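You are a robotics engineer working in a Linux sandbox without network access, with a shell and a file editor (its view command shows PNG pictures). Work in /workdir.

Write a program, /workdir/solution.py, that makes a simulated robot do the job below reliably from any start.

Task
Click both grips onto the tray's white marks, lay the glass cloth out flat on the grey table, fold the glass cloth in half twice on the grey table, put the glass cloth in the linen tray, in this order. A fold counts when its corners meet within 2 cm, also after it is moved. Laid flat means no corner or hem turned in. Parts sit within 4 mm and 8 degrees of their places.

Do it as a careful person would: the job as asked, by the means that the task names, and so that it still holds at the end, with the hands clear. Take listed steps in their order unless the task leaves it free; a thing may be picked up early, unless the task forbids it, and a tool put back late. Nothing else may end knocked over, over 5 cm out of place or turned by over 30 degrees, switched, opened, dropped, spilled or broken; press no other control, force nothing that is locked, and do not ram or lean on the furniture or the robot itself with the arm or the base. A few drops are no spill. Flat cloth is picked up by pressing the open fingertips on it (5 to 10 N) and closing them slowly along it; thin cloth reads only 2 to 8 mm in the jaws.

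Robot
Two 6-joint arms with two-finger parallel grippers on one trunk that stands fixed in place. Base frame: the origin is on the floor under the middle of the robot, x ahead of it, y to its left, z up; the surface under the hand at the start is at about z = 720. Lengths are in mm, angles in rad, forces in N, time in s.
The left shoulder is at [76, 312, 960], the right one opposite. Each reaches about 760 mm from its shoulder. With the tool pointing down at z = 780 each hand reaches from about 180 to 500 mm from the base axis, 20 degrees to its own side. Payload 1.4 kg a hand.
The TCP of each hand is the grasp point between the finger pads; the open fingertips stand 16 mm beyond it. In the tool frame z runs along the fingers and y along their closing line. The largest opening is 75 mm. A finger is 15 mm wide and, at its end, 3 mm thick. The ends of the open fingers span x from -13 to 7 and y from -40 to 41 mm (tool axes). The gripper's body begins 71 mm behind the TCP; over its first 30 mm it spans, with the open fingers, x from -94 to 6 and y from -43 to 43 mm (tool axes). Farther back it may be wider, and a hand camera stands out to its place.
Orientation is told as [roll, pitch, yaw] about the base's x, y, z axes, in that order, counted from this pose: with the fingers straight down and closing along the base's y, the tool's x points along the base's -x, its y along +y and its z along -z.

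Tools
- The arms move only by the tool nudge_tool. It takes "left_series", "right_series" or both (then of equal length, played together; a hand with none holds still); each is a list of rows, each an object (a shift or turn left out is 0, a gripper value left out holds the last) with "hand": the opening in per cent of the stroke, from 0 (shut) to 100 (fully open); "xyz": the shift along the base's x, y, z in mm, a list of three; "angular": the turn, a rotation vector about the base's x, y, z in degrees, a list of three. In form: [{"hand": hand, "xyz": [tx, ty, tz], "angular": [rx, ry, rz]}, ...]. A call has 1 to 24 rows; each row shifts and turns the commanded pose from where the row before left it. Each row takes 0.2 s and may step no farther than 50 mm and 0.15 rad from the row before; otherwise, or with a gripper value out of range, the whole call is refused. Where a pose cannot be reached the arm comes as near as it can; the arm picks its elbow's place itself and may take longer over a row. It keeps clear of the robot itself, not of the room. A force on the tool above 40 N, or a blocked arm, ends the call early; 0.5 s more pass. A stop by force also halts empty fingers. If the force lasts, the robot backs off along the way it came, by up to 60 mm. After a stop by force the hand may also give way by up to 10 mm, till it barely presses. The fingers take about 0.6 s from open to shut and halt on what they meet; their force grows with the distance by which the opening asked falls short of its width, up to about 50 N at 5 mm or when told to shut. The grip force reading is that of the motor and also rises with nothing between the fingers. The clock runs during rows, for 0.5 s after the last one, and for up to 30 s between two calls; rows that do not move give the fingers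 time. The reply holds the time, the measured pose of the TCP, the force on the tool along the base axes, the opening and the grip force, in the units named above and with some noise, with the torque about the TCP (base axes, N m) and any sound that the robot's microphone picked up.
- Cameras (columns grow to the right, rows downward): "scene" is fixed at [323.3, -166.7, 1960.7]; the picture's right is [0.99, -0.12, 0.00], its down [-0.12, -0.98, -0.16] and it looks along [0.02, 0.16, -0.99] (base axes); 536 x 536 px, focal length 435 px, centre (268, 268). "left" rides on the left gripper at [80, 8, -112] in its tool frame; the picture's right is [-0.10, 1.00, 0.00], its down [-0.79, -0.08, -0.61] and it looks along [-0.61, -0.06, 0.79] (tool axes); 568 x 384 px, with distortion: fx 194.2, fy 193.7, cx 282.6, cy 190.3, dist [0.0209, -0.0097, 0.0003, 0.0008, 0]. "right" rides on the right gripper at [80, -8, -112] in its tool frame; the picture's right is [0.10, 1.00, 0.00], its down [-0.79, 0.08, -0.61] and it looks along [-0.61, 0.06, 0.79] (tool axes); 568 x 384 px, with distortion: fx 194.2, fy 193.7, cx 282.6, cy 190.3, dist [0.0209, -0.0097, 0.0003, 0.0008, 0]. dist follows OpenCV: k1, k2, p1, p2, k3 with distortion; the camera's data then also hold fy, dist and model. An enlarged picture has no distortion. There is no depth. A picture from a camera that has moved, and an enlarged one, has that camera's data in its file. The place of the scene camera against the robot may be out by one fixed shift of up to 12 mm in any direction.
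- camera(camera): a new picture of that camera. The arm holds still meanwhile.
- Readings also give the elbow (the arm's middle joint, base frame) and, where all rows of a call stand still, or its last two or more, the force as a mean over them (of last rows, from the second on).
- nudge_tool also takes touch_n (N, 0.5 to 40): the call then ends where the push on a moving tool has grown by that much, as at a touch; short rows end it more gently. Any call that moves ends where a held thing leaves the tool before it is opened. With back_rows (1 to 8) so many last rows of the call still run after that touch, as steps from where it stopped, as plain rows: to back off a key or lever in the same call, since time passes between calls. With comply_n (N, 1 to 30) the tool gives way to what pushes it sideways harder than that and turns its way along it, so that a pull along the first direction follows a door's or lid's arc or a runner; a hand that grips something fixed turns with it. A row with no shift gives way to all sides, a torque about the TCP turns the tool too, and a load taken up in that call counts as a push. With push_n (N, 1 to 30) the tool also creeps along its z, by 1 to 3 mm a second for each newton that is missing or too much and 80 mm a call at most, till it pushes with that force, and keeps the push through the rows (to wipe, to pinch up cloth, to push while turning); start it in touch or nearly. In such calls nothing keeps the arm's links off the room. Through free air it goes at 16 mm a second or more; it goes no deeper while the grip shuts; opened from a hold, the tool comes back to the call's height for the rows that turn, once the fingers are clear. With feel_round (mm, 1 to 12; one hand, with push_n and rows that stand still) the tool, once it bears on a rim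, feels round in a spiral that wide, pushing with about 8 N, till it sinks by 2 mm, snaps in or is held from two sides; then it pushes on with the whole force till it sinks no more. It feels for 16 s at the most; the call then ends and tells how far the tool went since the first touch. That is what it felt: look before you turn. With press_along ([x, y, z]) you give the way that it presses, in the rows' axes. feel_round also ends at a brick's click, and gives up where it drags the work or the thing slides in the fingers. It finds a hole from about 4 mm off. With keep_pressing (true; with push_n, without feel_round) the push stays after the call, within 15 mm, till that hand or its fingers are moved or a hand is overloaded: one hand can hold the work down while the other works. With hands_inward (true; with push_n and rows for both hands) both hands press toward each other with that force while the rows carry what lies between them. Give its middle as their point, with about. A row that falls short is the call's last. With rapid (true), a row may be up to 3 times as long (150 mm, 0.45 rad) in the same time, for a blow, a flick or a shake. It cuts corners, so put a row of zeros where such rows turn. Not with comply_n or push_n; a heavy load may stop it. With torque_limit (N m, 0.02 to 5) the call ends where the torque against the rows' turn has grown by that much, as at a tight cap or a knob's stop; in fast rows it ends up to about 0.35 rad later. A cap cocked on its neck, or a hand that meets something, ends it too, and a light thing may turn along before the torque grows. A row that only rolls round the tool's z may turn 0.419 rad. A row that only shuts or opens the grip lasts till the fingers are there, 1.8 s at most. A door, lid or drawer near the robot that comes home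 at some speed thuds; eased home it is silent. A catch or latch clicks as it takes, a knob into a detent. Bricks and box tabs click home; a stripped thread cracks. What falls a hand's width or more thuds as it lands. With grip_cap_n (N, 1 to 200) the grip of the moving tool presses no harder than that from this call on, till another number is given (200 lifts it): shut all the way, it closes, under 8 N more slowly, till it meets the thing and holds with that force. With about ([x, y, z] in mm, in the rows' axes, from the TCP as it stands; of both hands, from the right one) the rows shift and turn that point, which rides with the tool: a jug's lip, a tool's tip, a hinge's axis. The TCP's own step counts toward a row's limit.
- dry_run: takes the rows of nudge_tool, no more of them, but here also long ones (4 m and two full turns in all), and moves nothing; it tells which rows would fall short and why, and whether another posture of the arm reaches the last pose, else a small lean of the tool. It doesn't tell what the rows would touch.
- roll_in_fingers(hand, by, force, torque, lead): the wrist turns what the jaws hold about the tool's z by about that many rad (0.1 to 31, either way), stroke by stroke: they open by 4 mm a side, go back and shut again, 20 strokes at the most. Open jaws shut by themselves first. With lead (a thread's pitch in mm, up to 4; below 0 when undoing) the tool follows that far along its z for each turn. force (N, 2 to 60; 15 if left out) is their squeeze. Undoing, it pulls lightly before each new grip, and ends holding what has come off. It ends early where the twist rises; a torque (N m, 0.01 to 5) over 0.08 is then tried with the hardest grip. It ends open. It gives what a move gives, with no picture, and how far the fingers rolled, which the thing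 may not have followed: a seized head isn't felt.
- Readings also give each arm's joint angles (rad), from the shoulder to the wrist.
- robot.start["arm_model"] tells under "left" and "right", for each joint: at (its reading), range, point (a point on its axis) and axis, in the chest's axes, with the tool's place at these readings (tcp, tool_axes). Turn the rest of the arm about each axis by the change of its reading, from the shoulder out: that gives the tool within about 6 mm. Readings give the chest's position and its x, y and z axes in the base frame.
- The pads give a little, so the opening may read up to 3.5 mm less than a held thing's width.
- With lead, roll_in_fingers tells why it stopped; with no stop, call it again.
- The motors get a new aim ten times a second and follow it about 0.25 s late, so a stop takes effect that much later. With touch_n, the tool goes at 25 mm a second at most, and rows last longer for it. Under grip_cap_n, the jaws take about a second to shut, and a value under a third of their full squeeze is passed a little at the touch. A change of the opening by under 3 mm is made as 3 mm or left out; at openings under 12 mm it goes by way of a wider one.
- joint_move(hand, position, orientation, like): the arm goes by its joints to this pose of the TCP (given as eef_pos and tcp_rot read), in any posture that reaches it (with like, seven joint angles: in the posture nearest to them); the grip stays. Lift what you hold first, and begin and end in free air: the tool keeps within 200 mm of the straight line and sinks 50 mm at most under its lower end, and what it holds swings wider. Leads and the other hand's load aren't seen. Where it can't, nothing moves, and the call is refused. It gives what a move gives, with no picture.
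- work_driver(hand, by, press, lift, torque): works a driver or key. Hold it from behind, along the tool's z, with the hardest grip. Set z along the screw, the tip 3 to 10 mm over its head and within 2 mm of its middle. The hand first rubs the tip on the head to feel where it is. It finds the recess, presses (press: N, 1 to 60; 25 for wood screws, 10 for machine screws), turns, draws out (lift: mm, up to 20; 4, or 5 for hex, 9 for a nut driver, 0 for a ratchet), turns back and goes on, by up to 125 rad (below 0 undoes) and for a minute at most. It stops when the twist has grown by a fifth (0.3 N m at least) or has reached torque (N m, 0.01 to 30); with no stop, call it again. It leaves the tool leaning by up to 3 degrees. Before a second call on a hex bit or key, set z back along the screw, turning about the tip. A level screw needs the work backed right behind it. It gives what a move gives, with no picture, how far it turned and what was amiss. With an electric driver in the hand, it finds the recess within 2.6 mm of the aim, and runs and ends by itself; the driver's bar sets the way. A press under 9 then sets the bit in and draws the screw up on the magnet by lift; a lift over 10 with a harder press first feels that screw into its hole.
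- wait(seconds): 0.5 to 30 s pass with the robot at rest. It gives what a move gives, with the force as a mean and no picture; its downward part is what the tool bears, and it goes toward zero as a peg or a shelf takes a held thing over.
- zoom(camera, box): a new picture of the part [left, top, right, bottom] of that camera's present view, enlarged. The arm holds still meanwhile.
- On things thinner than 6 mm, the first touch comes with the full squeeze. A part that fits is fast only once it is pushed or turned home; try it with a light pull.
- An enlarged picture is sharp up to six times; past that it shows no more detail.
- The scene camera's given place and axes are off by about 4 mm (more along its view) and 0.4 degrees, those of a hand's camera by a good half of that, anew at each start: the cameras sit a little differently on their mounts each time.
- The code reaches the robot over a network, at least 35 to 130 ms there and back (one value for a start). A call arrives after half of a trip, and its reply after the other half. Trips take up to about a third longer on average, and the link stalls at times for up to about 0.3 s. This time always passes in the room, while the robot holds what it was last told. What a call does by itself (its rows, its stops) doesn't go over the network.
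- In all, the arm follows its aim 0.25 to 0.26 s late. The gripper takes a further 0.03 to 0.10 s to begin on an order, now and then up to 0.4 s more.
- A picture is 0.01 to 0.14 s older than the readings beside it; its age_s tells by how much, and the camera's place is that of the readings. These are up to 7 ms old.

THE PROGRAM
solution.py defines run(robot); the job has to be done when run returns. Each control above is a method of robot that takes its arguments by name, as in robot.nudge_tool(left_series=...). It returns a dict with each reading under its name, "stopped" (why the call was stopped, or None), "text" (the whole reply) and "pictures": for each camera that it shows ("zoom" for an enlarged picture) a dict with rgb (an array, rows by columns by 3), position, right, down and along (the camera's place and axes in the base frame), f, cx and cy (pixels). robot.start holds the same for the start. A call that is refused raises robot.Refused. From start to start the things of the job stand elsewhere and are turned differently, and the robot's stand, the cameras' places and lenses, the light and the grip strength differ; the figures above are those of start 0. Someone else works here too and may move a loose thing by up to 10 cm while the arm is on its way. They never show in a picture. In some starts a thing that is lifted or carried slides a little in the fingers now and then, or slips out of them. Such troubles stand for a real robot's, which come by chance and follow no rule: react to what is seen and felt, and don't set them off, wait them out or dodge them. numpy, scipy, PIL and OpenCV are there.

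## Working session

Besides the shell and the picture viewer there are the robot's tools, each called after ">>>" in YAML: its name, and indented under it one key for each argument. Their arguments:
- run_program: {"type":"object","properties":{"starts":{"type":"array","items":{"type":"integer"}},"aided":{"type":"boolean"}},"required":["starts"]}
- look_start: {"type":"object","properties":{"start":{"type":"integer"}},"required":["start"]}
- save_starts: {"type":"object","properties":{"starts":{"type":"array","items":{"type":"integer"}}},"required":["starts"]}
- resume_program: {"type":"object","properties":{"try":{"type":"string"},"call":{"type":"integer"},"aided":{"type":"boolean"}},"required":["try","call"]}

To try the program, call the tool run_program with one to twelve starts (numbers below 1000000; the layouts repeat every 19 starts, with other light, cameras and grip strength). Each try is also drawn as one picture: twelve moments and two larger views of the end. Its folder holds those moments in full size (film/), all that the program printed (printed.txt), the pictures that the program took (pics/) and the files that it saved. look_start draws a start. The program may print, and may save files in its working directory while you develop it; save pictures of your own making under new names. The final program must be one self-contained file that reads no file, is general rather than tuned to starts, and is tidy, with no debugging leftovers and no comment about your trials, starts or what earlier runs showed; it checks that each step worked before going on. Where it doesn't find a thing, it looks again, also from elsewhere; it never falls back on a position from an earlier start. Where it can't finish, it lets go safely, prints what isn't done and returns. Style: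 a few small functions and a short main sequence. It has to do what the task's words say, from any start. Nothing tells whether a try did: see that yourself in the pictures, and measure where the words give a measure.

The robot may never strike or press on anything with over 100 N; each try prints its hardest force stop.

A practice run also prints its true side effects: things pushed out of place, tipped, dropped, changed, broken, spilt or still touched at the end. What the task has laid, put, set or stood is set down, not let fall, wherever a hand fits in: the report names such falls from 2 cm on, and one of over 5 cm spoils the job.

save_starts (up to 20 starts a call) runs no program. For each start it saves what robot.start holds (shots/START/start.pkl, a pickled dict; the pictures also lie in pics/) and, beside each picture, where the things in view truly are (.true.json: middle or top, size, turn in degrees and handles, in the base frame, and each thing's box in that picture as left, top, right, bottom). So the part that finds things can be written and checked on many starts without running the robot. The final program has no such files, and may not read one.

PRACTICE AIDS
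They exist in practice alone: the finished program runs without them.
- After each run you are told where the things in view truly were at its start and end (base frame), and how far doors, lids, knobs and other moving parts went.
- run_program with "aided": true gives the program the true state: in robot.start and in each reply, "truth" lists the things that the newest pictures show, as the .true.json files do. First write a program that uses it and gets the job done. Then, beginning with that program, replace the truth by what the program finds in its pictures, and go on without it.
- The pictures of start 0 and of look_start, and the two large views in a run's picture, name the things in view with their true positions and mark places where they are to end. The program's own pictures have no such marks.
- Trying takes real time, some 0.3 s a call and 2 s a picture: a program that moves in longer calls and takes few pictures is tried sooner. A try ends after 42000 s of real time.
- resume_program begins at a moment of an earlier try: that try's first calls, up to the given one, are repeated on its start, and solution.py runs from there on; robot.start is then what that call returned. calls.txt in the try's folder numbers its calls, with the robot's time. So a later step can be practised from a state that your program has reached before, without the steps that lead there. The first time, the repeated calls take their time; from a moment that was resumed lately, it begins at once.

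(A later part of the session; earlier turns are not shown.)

```bash
cd /workdir && cat src/1_core.py src/0_dev.py
```

```text
"""Click two grips onto a tray, spread a glass cloth, fold it twice and lay it in the tray.

All places are in the frame of the scene camera's picture. The hand cameras are matched against what
that picture shows, and a running estimate of the arms' joint errors turns such places into commands.
"""
import copy
from collections import namedtuple
from contextlib import suppress
from itertools import product

import cv2
import numpy as np
from scipy import ndimage
from scipy.spatial import cKDTree
from scipy.spatial.transform import Rotation

np.set_printoptions(precision=1, suppress=True, linewidth=170)  # DEV
HANDS = ("left", "right")
UP = np.array([0.0, 0.0, 1.0])
TOOL_DOWN = np.diag([-1.0, 1.0, -1.0])
TABLE = 720.0
TIP = 16.5  # from the TCP down to where the fingertips touch
STROKE = 75.0
TRUNK = 238.0  # how far ahead an upright wrist has to stay to clear the robot
JOINT_STIFFNESS = np.array([70.0, 70.0, 70.0, 8.7, 8.7, 8.7])  # N m per rad

Pose = namedtuple("Pose", "pos rot")
norm = np.linalg.norm


class Trouble(Exception):
    """A step did not go as planned."""


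# ---------------------------------------------------------------- geometry

def unit(vector):
    return np.asarray(vector, float) / (norm(vector) + 1e-12)


def turn(rotation_vector):
    return cv2.Rodrigues(np.asarray(rotation_vector, float))[0]


def turn_between(start, end):
    return Rotation.from_matrix(end @ start.T).as_rotvec()


def heading(degrees):
    return np.array([np.cos(np.radians(degrees)), np.sin(np.radians(degrees)), 0.0])


def bearing(vector):
    return np.degrees(np.arctan2(vector[1], vector[0]))


def wrap(degrees, period=360.0):
    return (degrees + period / 2) % period - period / 2


def at(place, z):
    return np.array([place[0], place[1], z], float)


def raised(pose, height):
    return Pose(pose.pos + height * UP, pose.rot)


def facing(degrees, lean=0.0):
    """The tool with its camera behind it and its fingers leaning toward a bearing; it closes across that."""
    return turn(np.radians(degrees) * UP) @ turn([0.0, -np.radians(lean), 0.0]) @ TOOL_DOWN


# ---------------------------------------------------------------- the robot

class Arm:
    """Kinematics of one arm."""

    def __init__(self, model, chest):
        self.real = [i for i, axis in enumerate(model["axis"]) if norm(axis) > 0.5]
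        self.home = np.array(model["at"])[self.real]
        self.low, self.high = np.array(model["range"])[self.real].T
        self.points = np.array(model["point"])[self.real] + chest
        self.axes = np.array([unit(model["axis"][i]) for i in self.real])
        self.tool = Pose(np.array(model["tcp"]) + chest, np.array(model["tool_axes"]).T)

    def forward(self, joints):
        """The tool's pose, and its shift and turn per rad of each joint."""
        rot, shift, points, axes = np.eye(3), np.zeros(3), [], []
        for axis, point, angle in zip(self.axes, self.points, joints - self.home):
            points.append(rot @ point + shift)
            axes.append(rot @ axis)
            step = turn(axis * angle)
            shift, rot = shift + rot @ (point - step @ point), rot @ step
        pose = Pose(rot @ self.tool.pos + shift, rot @ self.tool.rot)
        return pose, np.vstack([np.cross(axes, pose.pos - np.array(points)).T, np.array(axes).T])

    def solve(self, pose, margin=0.0):
        """The joint angles that come nearest to a pose, and whether they reach it."""
        low, high = self.low + margin * np.array([1, 1, 5, 1, 1, 1]), self.high - margin
        scale = np.repeat([1.0, 200.0], 3)
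        joints = self.home.copy()
        for _ in range(25):
            now, slopes = self.forward(joints)
            miss, slopes = scale * np.r_[pose.pos - now.pos, turn_between(now.rot, pose.rot)], scale[:, None] * slopes
            if norm(miss) < 0.3:
                return joints, True
            step = np.linalg.solve(slopes.T @ slopes + 30 * np.eye(6), slopes.T @ miss)
            joints = np.clip(joints + step * min(1.0, 0.5 / np.abs(step).max()), low, high)
        return joints, False


class Calibration:
    """A Kalman filter for both arms' joint errors and the scene camera's shift."""

    FIRST = np.radians([0.7, 0.7, 1.0, 2.5, 2.0, 2.5])
    DRIFT = np.radians([0.25, 0.25, 0.35, 0.9, 0.6, 0.6])

    def __init__(self):
        self.state = np.zeros(15)
        self.spread = np.diag(np.r_[self.FIRST, self.FIRST, 9.0, 9.0, 1.5] ** 2)
        self.posture = {}

    @staticmethod
    def effect(hand, slopes):
        blocks = [slopes * (hand == other) for other in HANDS]
        return np.hstack(blocks + [np.eye(6, 3)])

    def error(self, hand, slopes):
        return self.effect(hand, slopes) @ self.state

    def doubt(self, hand, joints, slopes):
        """The covariance of the error at a new posture."""
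        share = min(1.0, 0.1 + norm(joints - self.posture.get(hand, joints)))
        self.posture[hand] = joints
        own = np.arange(6) + 6 * HANDS.index(hand)
        self.spread[own, own] += share * self.DRIFT ** 2
        effect = self.effect(hand, slopes)
        return effect @ self.spread @ effect.T

    def learn(self, hand, slopes, change, before, after):
        gain = self.spread @ self.effect(hand, slopes).T @ np.linalg.inv(before)
        self.state += gain @ change
        self.spread -= gain @ (before - after) @ gain.T


class Rig:
    """The robot with its commanded poses, its latest readings and its calibration."""

    def __init__(self, robot):
        self.robot, self.now = robot, robot.start
        if "left_eef_pos" not in self.now:  # DEV
            self.now = robot.wait(seconds=0.5)  # DEV
        if "scene" not in robot.start["pictures"]:  # DEV
            robot.start["pictures"]["scene"] = robot.camera(camera="scene")["pictures"]["scene"]  # DEV
        self.scene = View(robot.start["pictures"]["scene"])
        self.arms = {h: Arm(robot.start["arm_model"][h], np.array(self.now["chest position"])) for h in HANDS}
        self.aim = {h: self.read(h) for h in HANDS}
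        self.trim = {h: np.zeros(6) for h in HANDS}  # what the joints' sag and friction take from a command just now
        self.jolted = set()  # hands whose command is not known well since a stop
        self.mount = {h: np.zeros(3) for h in HANDS}  # how far each camera sits off its given place, in tool axes
        self.clicks = 0
        self.calibration = Calibration()

    def read(self, hand):
        rot = Rotation.from_euler("xyz", self.now[hand + "_tcp_rot"]).as_matrix() @ TOOL_DOWN
        return Pose(np.array(self.now[hand + "_eef_pos"]), rot)

    def joints(self, hand):
        return np.array(self.now[hand + "_joint angles"])[self.arms[hand].real]

    def width(self, hand):
        return self.now[hand + "_grip_width"]

    def error(self, hand, joints):
        return self.calibration.error(hand, self.arms[hand].forward(joints)[1])

    def pose(self, hand):
        """Where the tool truly is, as far as is known."""
        read, error = self.read(hand), self.error(hand, self.joints(hand))
        return Pose(read.pos + error[:3], turn(error[3:]) @ read.rot)

    def command(self, hand, pose, load=(0.0, 0.0, 0.0)):
        """The command that brings the tool truly to a pose, also where a load (N) acts on its fingertips."""
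        arm = self.arms[hand]
        slopes = arm.forward(arm.solve(pose)[0])[1]
        torques = slopes.T @ np.r_[load, np.cross(-TIP * UP, load)] / 1000
        change = self.trim[hand] - self.calibration.error(hand, slopes) - slopes @ (torques / JOINT_STIFFNESS)
        return Pose(pose.pos + change[:3], turn(change[3:]) @ pose.rot)

    def reaches(self, hand, pose, load=(0.0, 0.0, 0.0)):
        goal = self.command(hand, pose, load)
        overhang = 42 * max(0.0, -goal.rot[0, 0]) + 105 * min(goal.rot[0, 2], 0.55)
        return goal.pos[0] - overhang > TRUNK and self.arms[hand].solve(goal, 0.08)[1]

    def play(self, rows, **options):
        """Send rows; a stop, a slip or a row that falls short is trouble."""
        for first in range(0, len(next(iter(rows.values()))), 24):
            self.now = self.robot.nudge_tool(**{h + "_series": r[first:first + 24] for h, r in rows.items()}, **options)
            notes(self.now)  # DEV
            self.clicks += any(line.startswith("heard") and ("snap" in line or "click" in line) for line in self.now["text"].splitlines())
            if self.now["stopped"] or "out of reach" in self.now["text"]:
                self.aim.update({h: self.read(h) for h in rows})
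                self.jolted.update(rows)
                raise Trouble(self.now["stopped"] or "a place is out of reach")

    def steer(self, paths, step=30.0, openings=(), **options):
        """Play paths of commanded poses, at most step mm a row, with an opening of the jaws for each pose if given."""
        rows = {h: [] for h in paths}
        for index, goals in enumerate(zip(*paths.values())):
            legs = {h: (goal.pos - self.aim[h].pos, turn_between(self.aim[h].rot, goal.rot)) for h, goal in zip(paths, goals)}
            count = int(max(max(norm(shift) / step, norm(spin) / min(0.14, 0.006 * step)) for shift, spin in legs.values())) + 1
            jaws = {"hand": 100 * openings[index] / STROKE} if len(openings) else {}
            for hand, (shift, spin) in legs.items():
                rows[hand] += [{"xyz": (shift / count).tolist(), "angular": np.degrees(spin / count).tolist(), **jaws}] * count
            self.aim.update(zip(paths, goals))
        self.play(rows, **options)

    def move(self, paths, step=30.0, load=(0.0, 0.0, 0.0), **options):
        """Move hands together through true poses: one pose or a list of them for each."""
        paths = {h: [path] if isinstance(path, Pose) else path for h, path in paths.items()}
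        self.steer({h: [self.command(h, pose, load) for pose in path] for h, path in paths.items()}, step, **options)

    def travel(self, goals):
        """Move hands through free air the way that their joints turn, rising or sinking evenly."""
        paths = {}
        for hand, goal in goals.items():
            arm, start = self.arms[hand], self.pose(hand)
            self.trim[hand] = np.zeros(6)
            if hand in self.jolted:
                self.jolted.remove(hand)
                self.aim[hand] = self.read(hand)
            first, last = arm.solve(start)[0], arm.solve(goal)[0]
            between = {share: arm.forward(first + share * (last - first))[0] for share in (0.25, 0.5, 0.75)}
            paths[hand] = [Pose(at(pose.pos, start.pos[2] + share * (goal.pos - start.pos)[2]), pose.rot) for share, pose in between.items()] + [goal]
        self.move(paths, step=48)

    def settle(self, goals, within=1.0, tries=4):
        """Go to poses in free air and work off what the soft joints fall short of them."""
        self.move(goals, step=15)
        for _ in range(tries):
            misses = {h: np.r_[goal.pos - self.pose(h).pos, turn_between(self.pose(h).rot, goal.rot)] for h, goal in goals.items()}
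            if all(norm(miss[:3]) < within and norm(miss[3:]) < 0.009 * within for miss in misses.values()):
                return
            for hand, miss in misses.items():
                self.trim[hand] += 0.9 * miss
            self.move(goals)

    def press(self, goals, force):
        """Bear down on what the tools rest on at these poses, without skidding."""
        self.move(goals, step=7, load=force * UP)

    def rests_at(self, hand, goal, fingers=2):
        """Correct the calibration by a tool that rests at a goal's height, and on two fingers at its slope; gives by how much it was off."""
        joints, pose = self.joints(hand), self.pose(hand)
        slopes = self.arms[hand].forward(joints)[1]
        before = self.calibration.doubt(hand, joints, slopes)
        felt = np.array([np.r_[UP, 0, 0, 0], np.r_[0, 0, 0, np.cross(pose.rot[:, 1], UP)]])
        miss = np.array([goal.pos[2] - pose.pos[2], goal.rot[2, 1] - pose.rot[2, 1]])
        gain = before @ felt.T @ np.linalg.inv(felt @ before @ felt.T + np.diag([0.4, 0.002 if fingers == 2 else 1.0]) ** 2)
        self.calibration.learn(hand, slopes, gain @ miss, before, before - gain @ felt @ before)
        return miss

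    def unload(self, hands):
        """Take the push off the tools, so that they cannot spring forward."""
        with suppress(Trouble):
            self.steer({h: [raised(self.read(h), 2)] for h in hands}, step=20)

    def jaws(self, hands, *openings, **options):
        self.play({h: [{"hand": 100 * mm / STROKE} for mm in openings] for h in hands}, **options)

    def enlarge(self, camera, view, centre, half):
        """An enlarged picture of a square on the table, of which a view shows the whole."""
        corners = view.pixels([at(centre, TABLE) + 1.2 * half * heading(angle) for angle in range(0, 360, 30)])
        size = np.array(view.image.shape[1::-1])
        span = int(min(np.ptp(corners, axis=0).max(), size.min()))
        left, top = np.clip(corners.mean(0) - span / 2, 0, size - span).astype(int).tolist()
        reply = self.robot.zoom(camera=camera, box=[left, top, left + span, top + span])
        self.truth = reply.get("truth")  # DEV
        return View(reply["pictures"]["zoom"])

    def look(self, centre, half):
        return self.enlarge("scene", self.scene, centre, half)

    def placed(self, hand, view):
        """A picture of a hand's camera, placed where that camera truly is."""
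        read = self.read(hand)
        view = view.moved(read.pos, np.r_[read.rot @ self.mount[hand], 0, 0, 0])
        return view.moved(read.pos, self.error(hand, self.joints(hand)))

    def glance(self, hand):
        reply = self.robot.camera(camera=hand)
        self.truth = reply.get("truth")  # DEV
        return self.placed(hand, View(reply["pictures"][hand]))

    def peer(self, hand, centre, half):
        return self.placed(hand, self.enlarge(hand, self.glance(hand), centre, half))

    def sight_fingers(self, hand):
        """Learn how a camera sits on its hand from where it shows the tip of the shut fingers."""
        self.jaws([hand], 0)
        view, pose, steps = self.glance(hand), self.pose(hand), np.arange(-12, 12.1, 0.25)
        tip, across = pose.pos + pose.rot @ [5.0, 0.0, 15.3], pose.rot[:, 1]
        down = np.cross(unit(tip - view.centre), across)
        light = view.sample(tip + steps[:, None, None] * down + steps[None, :, None] * across).max(-1)
        dark = biggest(light < np.sqrt(np.percentile(light, 2) * np.median(light)))
        top = np.argmax(dark.sum(1) > 8)
        end = dark[top + 6:top + 18]
        print("   fingers", hand, steps[top], (end * steps).sum() / end.sum(), end.sum() / 48)  # DEV
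        if abs(steps[top]) < 7 and 3.5 < end.sum() / 48 < 6.5:
            self.mount[hand] -= (steps[top] * down + (end * steps).sum() / end.sum() * across) @ pose.rot

    def locate(self, hand, outline, colour, blur=1.0):
        """Correct the calibration by matching a hand's picture to a known outline; gives the corrected picture."""
        view, pose, joints = self.glance(hand), self.pose(hand), self.joints(hand)
        places, normals = borders(colour(view.image))
        clear = clear_of_fingers(view, pose, self.width(hand), places)
        slopes = self.arms[hand].forward(joints)[1]
        before = self.calibration.doubt(hand, joints, slopes)
        points, tangents = outline(view)
        change, after, fitted = align(places[clear], normals[clear], lambda change: drawn(view.moved(pose.pos, change), points, tangents), before, blur)
        show_fit(self, hand, view.moved(pose.pos, change), points, change, after, fitted, clear.sum(), before)  # DEV
        if fitted < 60 or change @ np.linalg.solve(before, change) > 45:
            raise Trouble("the hand camera does not see things where they were")
        self.calibration.learn(hand, slopes, change, before, after)
        return view.moved(pose.pos, change)



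PARKED = {"left": Pose(np.array([170.0, 520.0, 960.0]), facing(30)), "right": Pose(np.array([130.0, -80.0, 1010.0]), facing(75, 25))}


def park(rig, hands=HANDS):
    """Take hands up and out of the scene camera's way."""
    poses = {h: rig.pose(h) for h in hands}
    with suppress(Trouble):
        rig.move({h: Pose(at(pose.pos, max(pose.pos[2], 830)), pose.rot) for h, pose in poses.items()}, step=40)
    rig.travel({h: PARKED[h] for h in hands})


def let_go(rig, hands):
    """Open hands where they are, and park them."""
    opening = max(40, *(rig.width(h) for h in hands))
    for _ in range(4):
        rig.unload(hands)
        with suppress(Trouble):
            rig.jaws(hands, opening)
        if min(rig.width(h) for h in hands) > opening - 5:
            break
    park(rig, hands)

# DEV-BEGIN
import pickle, time, builtins
LOG = open("log.txt", "a", buffering=1) if __name__ != "__main__" else None
def print(*a, **k):
    builtins.print(*a, **k, file=LOG)
def notes(reply):
    extra = [l for l in reply["text"].split("\n") if not l.startswith(("t:", "left_", "right_", "chest", "left joints allow", "right joints allow", "stops so far"))]
    if extra: print("   note:", reply["t"], [e[:150] for e in extra])

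COUNT = [0]
def save(name, image):
    COUNT[0] += 1
    cv2.imwrite(f"d{COUNT[0]:03d}_{name}.png", np.clip(image[:, :, ::-1], 0, 255).astype(np.uint8))

def show_fit(rig, hand, view, points, change, after, fitted, seen, before):
    e = rig.error(hand, rig.joints(hand)); sd = np.sqrt(np.diag(after))
    print(f"   locate#{COUNT[0] + 1}", hand, "chg", change[:3], np.degrees(change[3:]), "err", e[:3], np.degrees(e[3:]), "sd", sd[:3], np.degrees(sd[3:]), "fit", fitted, "/", seen, "chi", round(change @ np.linalg.solve(before, change), 1))
    im = view.image.copy()
    for q in view.pixels(points)[::3]:
        if 0 <= q[0] < im.shape[1] - 1 and 0 <= q[1] < im.shape[0] - 1: im[int(q[1] + 0.5), int(q[0] + 0.5)] = (255, 0, 0)
    save("loc_" + hand, im)

def show(rig, tag, hands=HANDS):
    for h in hands:
        print(f"{tag} t={rig.now['t']} {h}", rig.pose(h).pos, "lag", rig.read(h).pos - rig.aim[h].pos, np.degrees(turn_between(rig.aim[h].rot, rig.read(h).rot)), "F", np.array(rig.now[h + "_contact_force"]), "w", rig.width(h))

def true_things(rig, name):
    return [x for x in (getattr(rig, "truth", None) or []) if x["name"] == name]

def true_corners(rig):
    for t in true_things(rig, "glass cloth"):
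        c = np.array(t["own_corners"])
        print("   TRUE cloth", c.astype(int).tolist(), t["lies_open"], t["top_z"], "01,12,23,30,02,13:", np.array([norm(c[i] - c[j]) for i, j in ((0, 1), (1, 2), (2, 3), (3, 0), (0, 2), (1, 3))]), {k: v for k, v in t.items() if k not in ("name", "centre", "corners", "own_corners", "top_z", "lies_open")})
        return c

def dump(rig):
    print("STATE", rig.now["t"], repr(dict(state=np.r_[rig.calibration.state, rig.mount["left"], rig.mount["right"]].round(5).tolist())))

def true_grips(rig, tag=""):
    trays = [t for t in true_things(rig, "linen tray") if "centre" in t]
    for g in true_things(rig, "tray grip"):
        if trays and (not tag or g["centre"][2] > 740):
            t = trays[0]; d = np.array(g["centre"]) - t["centre"]
            print("   TRUE grip", tag, "in tray", np.array([d @ heading(t["yaw"] + 90), d @ heading(t["yaw"] + 180)]), g["foot_top_z"], "yaw", wrap(g["yaw"] - t["yaw"], 180), "tilt", g["tilt"], "tray", t["centre"][:2], t["yaw"] + 90)
# DEV-END

# DEV-BEGIN
def restore(rig, state):
    rig.calibration.state = np.array(state[:15]); rig.calibration.spread *= 0.15
    if len(state) > 15: rig.mount = {"left": np.array(state[15:18]), "right": np.array(state[18:21])}
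S17 = [-3e-05, -0.00263, 0.00853, -0.06736, -0.00308, 0.07092, -0.0169, 0.00509, -0.02083, -0.02843, 0.01307, 0.01047, -3.3957, -8.29311, -0.1647]
# DEV-END
# DEV-BEGIN
BOX = [150, 60, 420, 240]
def peek(rig, hands, tag=""):
    for h in hands:
        save("peek", rig.robot.zoom(camera=h, box=BOX)["pictures"]["zoom"]["rgb"])
    if not hands: save("peek", rig.look((450, -100), 420).image)
    for h in list(hands) + ["left"]:
        rig.glance(h); c = true_things(rig, "glass cloth")
        if c: break
    c = np.array(c[0]["own_corners"]) if c else np.zeros((4, 3))
    print("   peek", tag, [rig.pose(h).pos.round().astype(int).tolist() for h in hands], "c0", c[0].astype(int), "0-3", (c[0] - c[3]).astype(int), "1-2", (c[1] - c[2]).astype(int), "0-1", (c[0] - c[1]).astype(int), "3-2", (c[3] - c[2]).astype(int))
# DEV-END
```

```bash
cd /workdir && cat src/4_see.py src/5_cloth.py src/6_main.py
```

```text
# ---------------------------------------------------------------- seeing the cloth

CLOTH_LEVEL = TABLE + 2
LONG, SHORT = 492.0, 338.0
STRIPE, PERIOD = 14.0, 84.5  # white stripes run along the long side, the first one on its very edge

Corner = namedtuple("Corner", "score place inward hand hemmed")
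Corner.__doc__ = "A corner that lies open. Looking inward along its short edge, it is on the side of that hand."


def side_of(hand):
    return 1 if hand == "left" else -1


def box_means(image, step):
    """A function that gives, for each cell, the mean over a box at given distances (mm) from it."""
    pad = int(100 / step)
    sums = cv2.integral(np.pad(image.astype(np.float32), pad, mode="edge"))

    def mean(rows, cols):
        (top, bottom), (left, right) = (sorted(round(mm / step) + pad for mm in span) for span in (rows, cols))
        part = lambda row, col: sums[row:row + image.shape[0], col:col + image.shape[1]]
        return (part(bottom, right) - part(top, right) - part(bottom, left) + part(top, left)) / ((bottom - top) * (right - left))

    return mean


def find_corners(view, centre, half, bearings, step=2.0, by_stripe=0.5):
    """Corners of the cloth: a square green patch with bare table beyond it, told apart by the nearest stripe."""
    found = []
    for inward in bearings:
        points = grid(at(centre, CLOTH_LEVEL), half, inward, step)
        green, light = box_means(view.sample(points, greenness) > 0, step), box_means(view.sample(points, lightness) + 1, step)
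        for hand in HANDS:
            way = -side_of(hand) * np.array([1, 1])
            square = (green((0, 12), way * (0, 44)) + green((0, 16), way * (0, 10)) - 1 - green((-10, 0), way * (0, 44))
                      - 2 * green((-26, -10), way * (-10, 44)) - green((-10, 16), way * (-10, 0)))
            bare = np.maximum(light((-26, -18), way * (2, 42)), light((-12, -2), way * (-12, -4)))
            hem = light((-10, -4), way * (2, 42)) / bare - 1
            stripe = green((20, 58), way * (2, 30)) - green((72, 82), way * (2, 30))
            for hemmed, score in ((True, square - 5 * np.maximum(0.09 - hem, 0)), (False, square - by_stripe * (1 - stripe) - 5 * np.maximum(hem - 0.05, 0))):
                for cell in np.argwhere((score > 0.6) & (score == ndimage.maximum_filter(score, 9))):
                    place = points[tuple(cell)] - step / 2 * (heading(inward) + heading(inward + 90)) - hemmed * STRIPE * heading(inward)
                    found.append(Corner(score[tuple(cell)], place, wrap(inward), hand, hemmed))
    best = []
    for corner in sorted(found, key=lambda corner: -corner.score):
        if all(norm(corner.place - other.place) > 30 for other in best):
            best.append(corner)
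    return best


class Cloth:
    """The cloth as the scene camera shows it."""

    def __init__(self, rig, centre=(480, -20), half=(330, 540)):
        points = grid(at(centre, CLOTH_LEVEL), half, step=3)
        green = rig.look(centre, max(half)).sample(points, greenness) > 0
        green = biggest(ndimage.binary_dilation(ndimage.binary_opening(green), iterations=4)) & green
        if green.sum() < 500:
            raise Trouble("the cloth is not in sight")
        low, high = points[green].min(0), points[green].max(0)
        self.middle, self.half = (low + high) / 2, (high - low)[:2] / 2 + 45
        self.view = rig.look(self.middle, self.half.max())
        self.points = grid(self.middle, self.half)
        self.green = self.view.sample(self.points, greenness)
        self.mask = self.silhouette()
        save("cloth", (self.view.sample(self.points) * np.where(self.mask & ~ndimage.binary_erosion(self.mask), 0, 1)[..., None])[::-1, ::-1]); true_corners(rig)  # DEV

    def silhouette(self):
        """Green, and what is next to it and lighter than the table."""
        green = biggest(ndimage.binary_dilation(self.green > 0, iterations=10)) & (self.green > 0)
        gap, colours = ndimage.distance_transform_edt(~green), self.view.sample(self.points)
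        light = lightness(colours)
        table = (gap > 22) & (np.ptp(colours, axis=2) < 0.15 * light) & (light > 0.6 * np.median(light[gap > 22]))
        ground = ndimage.gaussian_filter(light * table, 20) / (ndimage.gaussian_filter(table * 1.0, 20) + 1e-6)
        mask = ndimage.binary_closing(green | (gap < 18) & (light > 1.07 * ground), iterations=3)
        return biggest(ndimage.binary_opening(ndimage.binary_fill_holes(mask), iterations=2))

    def outline(self, view):
        """The borders of the green, for a cloth that lies level."""
        places, normals = borders(self.green)
        points = self.points[0, 0] + np.c_[places[:, ::-1], np.zeros(len(places))]
        return points, np.c_[normals[:, 0], -normals[:, 1], np.zeros(len(places))]

    def corners(self):
        found = find_corners(self.view, self.middle, norm(self.half), range(0, 360, 6))
        print("   corners", [(round(float(k.score), 2), k.place[:2].astype(int).tolist(), int(k.inward), k.hand, k.hemmed) for k in found])  # DEV
        return found

    def flat_corners(self):
        """The near and the far corner on each hand's side, if the cloth lies flat and square to the robot."""
        corners = self.corners()
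        near, far = corner_pair(corners, 0), corner_pair(corners, 180)
        if near and far:
            ring = np.array([near["left"].place, near["right"].place, far["left"].place, far["right"].place])
            sides, diagonals = norm(ring - np.roll(ring, -1, 0), axis=1), norm(ring[:2] - ring[2:], axis=1)
            area = (self.green > 0).sum() / (LONG * (SHORT - 4 * STRIPE))
            print("   flat?", sides, diagonals, round(area, 3))  # DEV
            if np.abs(sides - [LONG, SHORT] * 2).max() < 22 and np.ptp(diagonals) < 35 and area > 0.93:
                return {"left": ring[[0, 3]], "right": ring[[1, 2]]}

    def middle_line(self, near, far):
        """The ends of the line that halves the stripes, judged where these lie smoothest."""
        points = grid((near + far) / 2, (SHORT / 2, LONG / 2 + 25), bearing(far - near))
        green = ndimage.binary_opening(self.view.sample(points, greenness) > 0, iterations=2)
        first, last = green.argmax(1), green.shape[1] - 1 - green[:, ::-1].argmax(1)
        rows = np.nonzero(green.sum(1) > 0.9 * LONG)[0]
        lengths = (last - first)[rows]
        fit = np.polyfit(rows, (first + last)[rows] / 2, 1, w=1 / (1 + ((np.percentile(lengths, 80) - lengths) / 4) ** 2))
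        print("   lengths", lengths[::25], "middles", ((first + last)[rows] / 2 - np.polyval(fit, rows))[::25], np.polyval(fit, [0, SHORT]) - (green.shape[1] - 1) / 2)  # DEV
        across = heading(bearing(far - near) + 90)
        return [end + (np.polyval(fit, row) - (green.shape[1] - 1) / 2) * across for end, row in ((near, 0), (far, SHORT))]

    def box(self):
        """The middle, the sides (long one first) and the bearing of the smallest rectangle round the green."""
        centre, size, angle = cv2.minAreaRect(self.points[ndimage.binary_opening(self.green > 0, iterations=2)][:, :2].astype(np.float32))
        return at(centre, CLOTH_LEVEL), sorted(size)[::-1], wrap(angle + 90 * (size[0] < size[1]), 180)


def corner_pair(corners, degrees):
    """The corners of a long edge for both hands, where the cloth lies beyond that edge toward a bearing."""
    turned = [corner for corner in corners if abs(wrap(corner.inward - degrees)) < 50]
    for first in turned:
        for second in turned:
            apart = (first.place - second.place) @ heading(degrees + 90) * side_of(first.hand)
            if first.score > 0.8 and first.hand != second.hand and first.hemmed == second.hemmed and apart > 150:
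                return {first.hand: first, second.hand: second}


# ---------------------------------------------------------------- taking hold of the cloth

TOUCH = TABLE + TIP  # the TCP's height when the fingertips stand on the table
PINCH = 42.0  # the opening with which the pinch of a hem begins
INSET = (25.5, 7.5)  # from a corner to its pinch: along the long edge, and inward
NEAR_EDGE = 285.0  # where the spread cloth is to begin, clear of the trunk


def sight_tray(rig, tray):
    """Learn both arms' errors from the tray, in postures like those for the cloth."""
    for hand in HANDS:
        for across, z, degrees, lean in ((-190, 880, 40, 25), (-170, 830, 15, 30)):
            place = tray.point(-110, across, z)
            rig.travel({hand: holding(rig, hand, np.r_[max(place[0], 335), place[1:]], facing(degrees, lean))})
            rig.sight_fingers(hand)
            rig.locate(hand, tray.outline, yellowness)
        park(rig, [hand])


def leaning(rig, hand, place, degrees, leans=(20, 27, 34, 41, 47, 10, 0, -10)):
    """The tool at a place with the first lean that reaches it."""
    for lean in leans:
        pose = Pose(place, facing(degrees, lean))
        if rig.reaches(hand, pose) and rig.reaches(hand, pose, 12 * UP) and rig.reaches(hand, raised(pose, 90)):
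            return pose
    raise Trouble("a place on the cloth is out of reach")


def tilted(rot, way, degrees):
    """A tool's orientation with the wrist tipped along a level way."""
    return turn(np.radians(degrees) * np.cross(UP, way)) @ rot


def holding(rig, hand, place, rot, way=heading(180)):
    """The pose at a place, tilted along a way or leant as little as the reach needs."""
    for tilt, lean in sorted(product(range(-42, 46, 7), range(-25, 46, 5)), key=lambda change: 2 * change[0] ** 2 + change[1] ** 2):
        pose = Pose(place, tilted(rot, way, tilt) @ turn([0.0, -np.radians(lean), 0.0]))
        if rig.reaches(hand, pose):
            if tilt or lean: print("      holding", hand, place, tilt, lean)  # DEV
            return pose
    raise Trouble("a place for the cloth is out of reach")


def through(*stages):
    return {h: [stage[h] for stage in stages] for h in stages[0]}


def approach(rig, cloth, goals, opening):
    """Come over a cloth that lies level, and match the hands' pictures to it."""
    rig.jaws(list(goals), opening)
    rig.travel({h: holding(rig, h, goal.pos + 120 * UP, goal.rot) for h, goal in goals.items()})
    for hand in goals:
        rig.locate(hand, cloth.outline, greenness)
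    rig.move({h: raised(goal, 50) for h, goal in goals.items()})
    for hand in goals:
        rig.locate(hand, cloth.outline, greenness)


def bear_down(rig, goals, force):
    """Press the open fingertips down till they have found the table's height and slope; gives the poses in which they rest."""
    rig.settle({h: raised(goal, 8) for h, goal in goals.items()})
    rig.move({h: raised(goal, 1) for h, goal in goals.items()}, step=8)
    for _ in range(4):
        with suppress(Trouble):
            rig.press(goals, force)
        misses = [rig.rests_at(h, goal) for h, goal in goals.items()]
        print("      felt", [(round(m[0], 1), round(np.degrees(m[1]), 2)) for m in misses], [rig.now[h + "_contact_force"][2] for h in goals], [rig.pose(h).pos - goal.pos for h, goal in goals.items()])  # DEV
        goals = {h: Pose(at(rig.pose(h).pos, goal.pos[2]), goal.rot) for h, goal in goals.items()}
        if all(abs(slope) < 0.008 and abs(height) < 2 for height, slope in misses):
            break
    return goals


def pinch(rig, goals, force=10, gather=32):
    """Press the open fingertips on the cloth, gather a pleat, take it with the weight off and lift it a little; gives the poses of the pinch."""
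    goals = bear_down(rig, goals, 12)
    peek(rig, goals, "pressed")  # DEV
    narrow = max(max(rig.width(h) for h in goals) - gather, 13)
    for _ in range(6):
        with suppress(Trouble):  # a call may end as the cloth shifts under the fingers
            rig.press(goals, force)
            rig.jaws(list(goals), *np.arange(max(rig.width(h) for h in goals) - 7, narrow + 3, -7), narrow)
            break
    peek(rig, goals, "gathered")  # DEV
    with suppress(Trouble):
        rig.move({h: raised(goal, 1.5) for h, goal in goals.items()}, step=8)
    for _ in range(3):
        with suppress(Trouble):
            rig.jaws(list(goals), 0)
            break
    print("      shut", [rig.pose(h).pos - goal.pos for h, goal in goals.items()])  # DEV
    with suppress(Trouble):
        rig.move({h: raised(goal, 22) for h, goal in goals.items()}, step=15)
    peek(rig, goals, f"pinched {[rig.width(h) for h in goals]}")  # DEV
    return goals


def check_hold(rig, hands, layers=1):
    if min(rig.width(h) for h in hands) < 1.8 * layers - 0.9:
        raise Trouble("the fingers do not hold the cloth")


def smooth_out(rig, goals, outward):
    """Set pinched hems down, and open the fingers on them so that the outer ones iron the pleats flat."""
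    rig.settle({h: raised(goal, 8) for h, goal in goals.items()}, within=2, tries=2)
    rig.move({h: raised(goal, 1) for h, goal in goals.items()}, step=8)
    rig.press(goals, 5)
    openings = np.linspace(14, PINCH, 4)
    paths = {h: [Pose(goal.pos + opening / 2 * outward[h], goal.rot) for opening in openings] for h, goal in goals.items()}
    rig.move(paths, load=5 * UP, openings=openings)
    peek(rig, goals, "opened")  # DEV
    rig.move({h: [raised(rig.pose(h), height) for height in (0, 45)] for h in goals}, step=12)


# ---------------------------------------------------------------- spreading

def outward_of(corner):
    return side_of(corner.hand) * heading(corner.inward + 90)


def corner_pose(rig, hand, corner, inset=INSET):
    return leaning(rig, hand, at(corner.place - inset[0] * outward_of(corner) + inset[1] * heading(corner.inward), TOUCH), corner.inward)


def close_look(rig, hand, corner, within):
    """Find a corner again in the hand's picture."""
    view = rig.glance(hand)
    seen = find_corners(view, corner.place, within + 45, corner.inward + np.arange(-15, 16, 3), step=0.5 if within < 30 else 1.0, by_stripe=0)
    print("   near", hand, [(round(float(k.score), 2), (k.place - corner.place)[:2].round(1).tolist(), int(k.inward), k.hand, k.hemmed) for k in seen]); save("close", view.image)  # DEV
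    seen = [other for other in seen if other[3:] == corner[3:] and norm(other.place - corner.place) < within]
    if not seen:
        raise Trouble("the corner is no longer there")
    return seen[0]


def take_corner(rig, hand, corner):
    """Pinch up the hem next to a corner, with the outer finger just on its edge."""
    rig.jaws([hand], 62)
    rig.travel({hand: raised(corner_pose(rig, hand, corner), 90)})
    for _ in range(3):
        rig.jaws([hand], 62)
        rig.move({hand: raised(corner_pose(rig, hand, corner), 55)})
        corner = close_look(rig, hand, corner, 45)
        rig.settle({hand: raised(corner_pose(rig, hand, corner), 8)}, within=1.5)
        corner = close_look(rig, hand, corner, 15)
        rig.jaws([hand], PINCH)
        goals = pinch(rig, {hand: corner_pose(rig, hand, corner)})
        if 1.2 < rig.width(hand) < 3.3:
            return goals[hand]
        smooth_out(rig, goals, {hand: outward_of(corner)})
    raise Trouble("a corner would not be pinched")


def draw_out(rig, hand, corner, target):
    """Slide a corner to another place under the open fingertips, and turn it square to the robot."""
    rig.jaws([hand], 24)
    rig.travel({hand: raised(corner_pose(rig, hand, corner), 90)})
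    rig.move({hand: raised(corner_pose(rig, hand, corner), 55)})
    bear_down(rig, {hand: corner_pose(rig, hand, close_look(rig, hand, corner, 45), (23, 13))}, 8)
    rig.move({hand: leaning(rig, hand, at(target, TOUCH), 0)}, step=12, load=7 * UP)
    peek(rig, [hand], "slid")  # DEV
    rig.move({hand: [raised(rig.pose(hand), height) for height in (0, 45)]}, step=12)
    park(rig, [hand])


def tighten(rig, stage, span, most):
    """Draw the hands apart till the cloth holds them back; gives the span that keeps it just taut."""
    for span in np.arange(span + 12, most, 12):
        rig.move(stage(span), step=10)
        reached = (rig.pose("left").pos - rig.pose("right").pos)[1]
        if span - reached > 14:
            break
    print("   span", span, round(reached, 1))  # DEV
    return reached + 5


def hang_and_lay(rig, corners, middle):
    """Lift the cloth by two corners till it hangs free, and draw it down over the table."""
    first = take_corner(rig, "right", corners["right"])
    rig.move({"right": Pose(first.pos - 20 * outward_of(corners["right"]) + 15 * UP, first.rot)}, step=15)
    take_corner(rig, "left", corners["left"])

    def both(x, height, lean, span):
        return {h: Pose(np.array([x, middle + side_of(h) * span / 2, TOUCH + height]), facing(0, lean)) for h in HANDS}

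    def furthest(xs, height, lean):
        return next(x for x in xs if all(rig.reaches(h, pose) for h, pose in both(x, height, lean, span).items()))

    span = LONG - 2 * INSET[0] - PINCH - 20
    far, end = furthest(range(720, 400, -10), SHORT, 82) - 8, furthest(range(int(NEAR_EDGE), 400, 5), 0, 0) + INSET[1]
    rig.move(through(both(430, 170, 45, span - 15), both(540, SHORT, 68, span), both(far, SHORT, 82, span)), step=25)
    span = tighten(rig, lambda span: both(far, SHORT, 82, span), span, LONG - 20)
    peek(rig, [], f"hang {far} {end}")  # DEV
    rig.move(through(both(far, SHORT - 35, 80, span), both(end + 90, 90, 30, span), both(end + 5, 30, 3, span), both(end, 18, 0, span)), step=20)
    smooth_out(rig, both(end + 2, 0, 0, span), {h: side_of(h) * heading(90) for h in HANDS})
    park(rig)


def spread_further(rig, cloth, middle):
    """Take one step toward a flat cloth."""
    corners = corner_pair(cloth.corners(), 0)
    if not corners:
        raise Trouble("no two corners lie open")
    left = corners["left"]
    if norm(left.place - corners["right"].place) < 300:
        target = left.place + 130 * heading(left.inward + 135)
        draw_out(rig, "right", left, (max(target[0], 350), target[1]))
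    else:
        hang_and_lay(rig, corners, middle)


# ---------------------------------------------------------------- folding

def stripe_border(view, place, line, reach=20):
    """The point near a place where, going along a bearing, the green gives way to a stripe."""
    points = grid(at(place, CLOTH_LEVEL - 1), (reach, 6), line, 0.25)
    green = (view.sample(points, greenness) > 0).mean(1) > 0.5
    ends = np.nonzero(green[:-1] & ~green[1:])[0]
    if not len(ends):
        raise Trouble("a stripe is not in sight")
    return points[ends[0], 24]


def lopsidedness(rig, hand, line):
    """How much more cloth lies beyond a pinch of the middle line than before it."""
    view, place = rig.glance(hand), rig.pose(hand).pos
    far, near = (stripe_border(view, place + 55 * heading(way), way, 35) for way in (line, line + 180))
    print("      lopsided", hand, round((far - place) @ heading(line), 1), round((near - place) @ heading(line), 1))  # DEV
    return (far + near - 2 * place) @ heading(line) - STRIPE


def first_fold(rig, cloth, flat, middle):
    """Lift the long middle line till both halves hang together, and draw them down away from the robot."""
    ends = {h: flat[h].mean(0) for h in HANDS}
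    line = bearing(ends["left"] - ends["right"]) - 90
    goals = {h: leaning(rig, h, at(ends[h] - 14 * side_of(h) * heading(line + 90), TOUCH), line - 90 * side_of(h), (10, 0, 20)) for h in HANDS}
    approach(rig, cloth, goals, 48)
    rig.settle({h: raised(goal, 9) for h, goal in goals.items()})
    goals = pinch(rig, {h: Pose(at(stripe_border(rig.glance(h), goal.pos, line), TOUCH), goal.rot) for h, goal in goals.items()})
    check_hold(rig, HANDS)
    with suppress(Trouble): print("   LOPSIDED", [round(lopsidedness(rig, h, line), 1) for h in HANDS])  # DEV
    span, end = norm(goals["left"].pos - goals["right"].pos) + 4, 500

    def both(x, height):
        places = {h: np.array([x, middle + side_of(h) * span / 2, TOUCH + height]) for h in HANDS}
        return {h: holding(rig, h, places[h], facing(-90 * side_of(h), 10)) for h in HANDS}

    rig.move(through(both(460, 185), both(end - 230, 175)), step=20)
    peek(rig, [], "hang")  # DEV
    rig.move(through(both(end - 195, 135), both(end - 145, 122), both(end - 90, 75), both(end - 16, 20), both(end, 9)), step=15)
    rig.move(through(*(both(end + opening / 2, 8) for opening in (16, 32, 48))), openings=(16, 32, 48))
    rig.move(through(both(end + 24, 9), both(end + 22, 55)), step=15)
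    park(rig)


def strip_end(rig, guess, degrees):
    """The middle of the folded cloth's end that lies near a place, looking along the cloth toward it."""
    points = grid(at(guess, CLOTH_LEVEL), (50, 110), degrees)
    green = rig.look(guess, 120).sample(points, greenness) > 0
    across = green[:10].mean(0) > 0.8
    if across.sum() < 40:
        raise Trouble("the cloth's end is not in sight")
    last = len(green) - 1 - green[::-1, across].argmax(0)
    print("      end", last[::14] - 50)  # DEV
    return points[int(np.median(last)), 110]


def second_fold(rig, cloth):
    """Sweep up both layers of the strip's right end and roll it over onto the left one, till the fold lies at the middle."""
    centre, size, line = cloth.box()
    line = wrap(line - 90, 180)
    way, across, half = heading(line + 90), heading(line), size[0] / 2
    start = at(centre - half * way, TOUCH)

    def over(forward, height, tilt=0.0):
        return {"right": holding(rig, "right", start + forward * way + height * UP, tilted(facing(line, 15), -way, tilt), -way)}

    def stripe_at(forward):
        return (stripe_border(rig.glance("right"), start + forward * way, line, 35) - rig.pose("right").pos) @ across

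    approach(rig, cloth, over(19, 1, 2.4), 52)
    rig.settle(over(19, 9, 2.4))
    stripe = stripe_at(25) + rig.pose("right").pos @ across
    stripe -= pinch(rig, over(19, 1, 2.4))["right"].pos @ across
    check_hold(rig, ["right"], layers=2)
    far = strip_end(rig, centre + half * way, line + 90)
    rig.move(through(over(70, 70), over(160, 140), over(half, 175)), step=20)
    start = at(far - 2 * half * way, TOUCH)
    rig.move(over(2 * half - 150, 125), step=15)
    forward = 2 * half - 66
    for _ in range(5):
        aside = stripe_at(2 * half - 20) - stripe
        start = start + ((rig.pose("right").pos - start) @ across + aside) * across
        rig.move(over(forward, 60), step=15)
        excess = (far - strip_end(rig, far - half * way, line - 90)) @ way - half + 3
        print("   at", round(forward - 2 * half), "excess", round(excess, 1), "aside", round(aside, 1), "stripe", round(stripe, 1))  # DEV
        if excess < 2.5:
            break
        forward += np.clip(1.5 * excess, 7, 30)
    start = start + (stripe_at(2 * half - 20) - stripe) * across
    rig.move(over(forward + 6, 18), step=12)
    print("   aside", round(stripe_at(2 * half - 15) - stripe, 1))  # DEV
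    rig.jaws(["right"], 14, 30, 30)
    peek(rig, ["right"], "opened")  # DEV
    rig.move(through(over(forward + 41, 16), over(forward + 47, 35), over(forward + 47, 70)), step=10)
    park(rig, ["right"])


def uncurl(rig, cloth):
    """Pin the packet with one finger, stroke its curled corners down with the other, and bend them the other way."""
    centre, size, line = cloth.box()
    line = wrap(line - 90, 180)
    way = heading(line + 90)
    end = strip_end(rig, centre + size[0] / 2 * way, line + 90)
    pin = leaning(rig, "left", at(end - 75 * way - 55 * heading(line), TOUCH + 4), line, (15, 20, 27, 10))

    def opened(opening, lift=0.0):
        return {"left": Pose(pin.pos + opening / 2 * way + lift / 2 * UP, tilted(pin.rot, -way, np.degrees(lift / opening)))}

    def stroke(openings, force, lift=0.0):
        with suppress(Trouble):
            rig.move(through(*(opened(opening, lift * min(1, opening / 25 - 0.6)) for opening in openings)), load=force * UP, openings=openings)

    approach(rig, cloth, opened(26), 26)
    pin = Pose(bear_down(rig, opened(26), 8)["left"].pos - 13 * way, pin.rot)
    stroke(np.linspace(26, 62, 6), 6, lift=3.5)
    with suppress(Trouble):
        rig.press(opened(62), 11)
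    stroke((55, 48, 41, 34), 11)
    peek(rig, ["left"], "gathered")  # DEV
    stroke((42, 50, 58), 7)
    rig.move({"left": [raised(rig.pose("left"), height) for height in (0, 45)]}, step=12)
    peek(rig, ["left"], "up")  # DEV
    park(rig, ["left"])


# ---------------------------------------------------------------- putting it away

def stow(rig, cloth, tray):
    """Sweep up all four layers at their loose end, let them hang, and draw them down into the tray."""
    centre, size, line = cloth.box()
    line = wrap(line - 90, 180)
    way = heading(line + 90)
    end = strip_end(rig, centre + size[0] / 2 * way, line + 90)
    upright = leaning(rig, "left", at(end - 28 * way - 25 * heading(line), TOUCH + 2), line, (10, 0, 20))
    goals = {"left": Pose(upright.pos, tilted(upright.rot, way, 3.5))}
    rig.travel({"right": Pose(np.array([340.0, -335.0, 1020.0]), facing(0, 28))})
    approach(rig, cloth, goals, STROKE)
    start = pinch(rig, goals, force=13)["left"].pos
    check_hold(rig, ["left"], layers=3)

    def carried(place, degrees, tilt):
        ahead = heading(degrees + 90)
        return holding(rig, "left", place, tilted(turn(np.radians(degrees - line) * UP) @ upright.rot, ahead, tilt), ahead)

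    def over(along, height, tilt):
        return carried(tray.point(along, -20, FLOOR + TIP + height), tray.yaw + 90, tilt)

    rig.move({"left": [carried(start - 35 * way + 100 * UP, line, 5), carried(start - 100 * way + 265 * UP, line, 25),
                       carried(at((start + tray.point(60, 0, 0)) / 2, TOUCH + 285), 45, 25), over(60, 275, 25), over(125, 255, 25)]}, step=20)
    peek(rig, ["left"], "hang")  # DEV
    rig.move({"left": [over(120, 200, 20), over(82, 170, 15), over(-55, 55, -5), over(-60, 36, -15)]}, step=15)
    peek(rig, ["left"], "low")  # DEV
    rig.move({"left": [over(-60 - opening / 2, 36, -15) for opening in (20, 40, 60)]}, openings=(20, 40, 60))
    rig.move({"left": [over(-90, 37, -15), over(-90, 90, -5)]}, step=15)
    park(rig)


# ---------------------------------------------------------------- the job

def fold_and_stow(rig):
    """Look at the cloth and take the step that its shape calls for, till it lies folded in the tray."""
    sight_tray(rig, find_tray(rig))
    folds = 0
    for _ in range(9):
        try:
            tray, cloth = find_tray(rig), Cloth(rig)
            dump(rig)  # DEV
            centre, size, line = cloth.box()
            middle = min(-60, tray.right_edge() - 300)
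            print("   box", centre, np.array(size), round(line, 1), "folds", folds)  # DEV
            if folds >= 2 and np.abs(np.array(size) - (250, 152)).max() < 30:
                if tray.level_under(centre) == FLOOR:
                    return
                if folds == 2:
                    folds = 3
                    print("STEP uncurl")  # DEV
                    uncurl(rig, cloth)
                    continue
                print("STEP stow")  # DEV
                stow(rig, cloth, tray)
            elif folds and np.abs(np.array(size) - (494, 155)).max() < 30:
                folds = 2
                print("STEP fold2")  # DEV
                second_fold(rig, cloth)
            elif flat := cloth.flat_corners():
                folds = 1
                print("STEP fold1")  # DEV
                first_fold(rig, cloth, flat, middle)
            else:
                if folds: raise SystemError  # DEV
                folds = 0
                print("STEP spread")  # DEV
                spread_further(rig, cloth, middle)
        except Trouble as trouble:
            print(f"Looking again: {trouble}.")
            if "no two corners" in str(trouble): break  # DEV
            let_go(rig, HANDS)
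        except SystemError: break  # DEV
    raise Trouble("the cloth is not folded in the tray")


def run(robot):
    rig = Rig(robot)
    try:
        park(rig)
        fit_grips(rig)
        fold_and_stow(rig)
    except Trouble as trouble:
        builtins.print("FAILED", trouble)  # DEV
        let_go(rig, HANDS)
```

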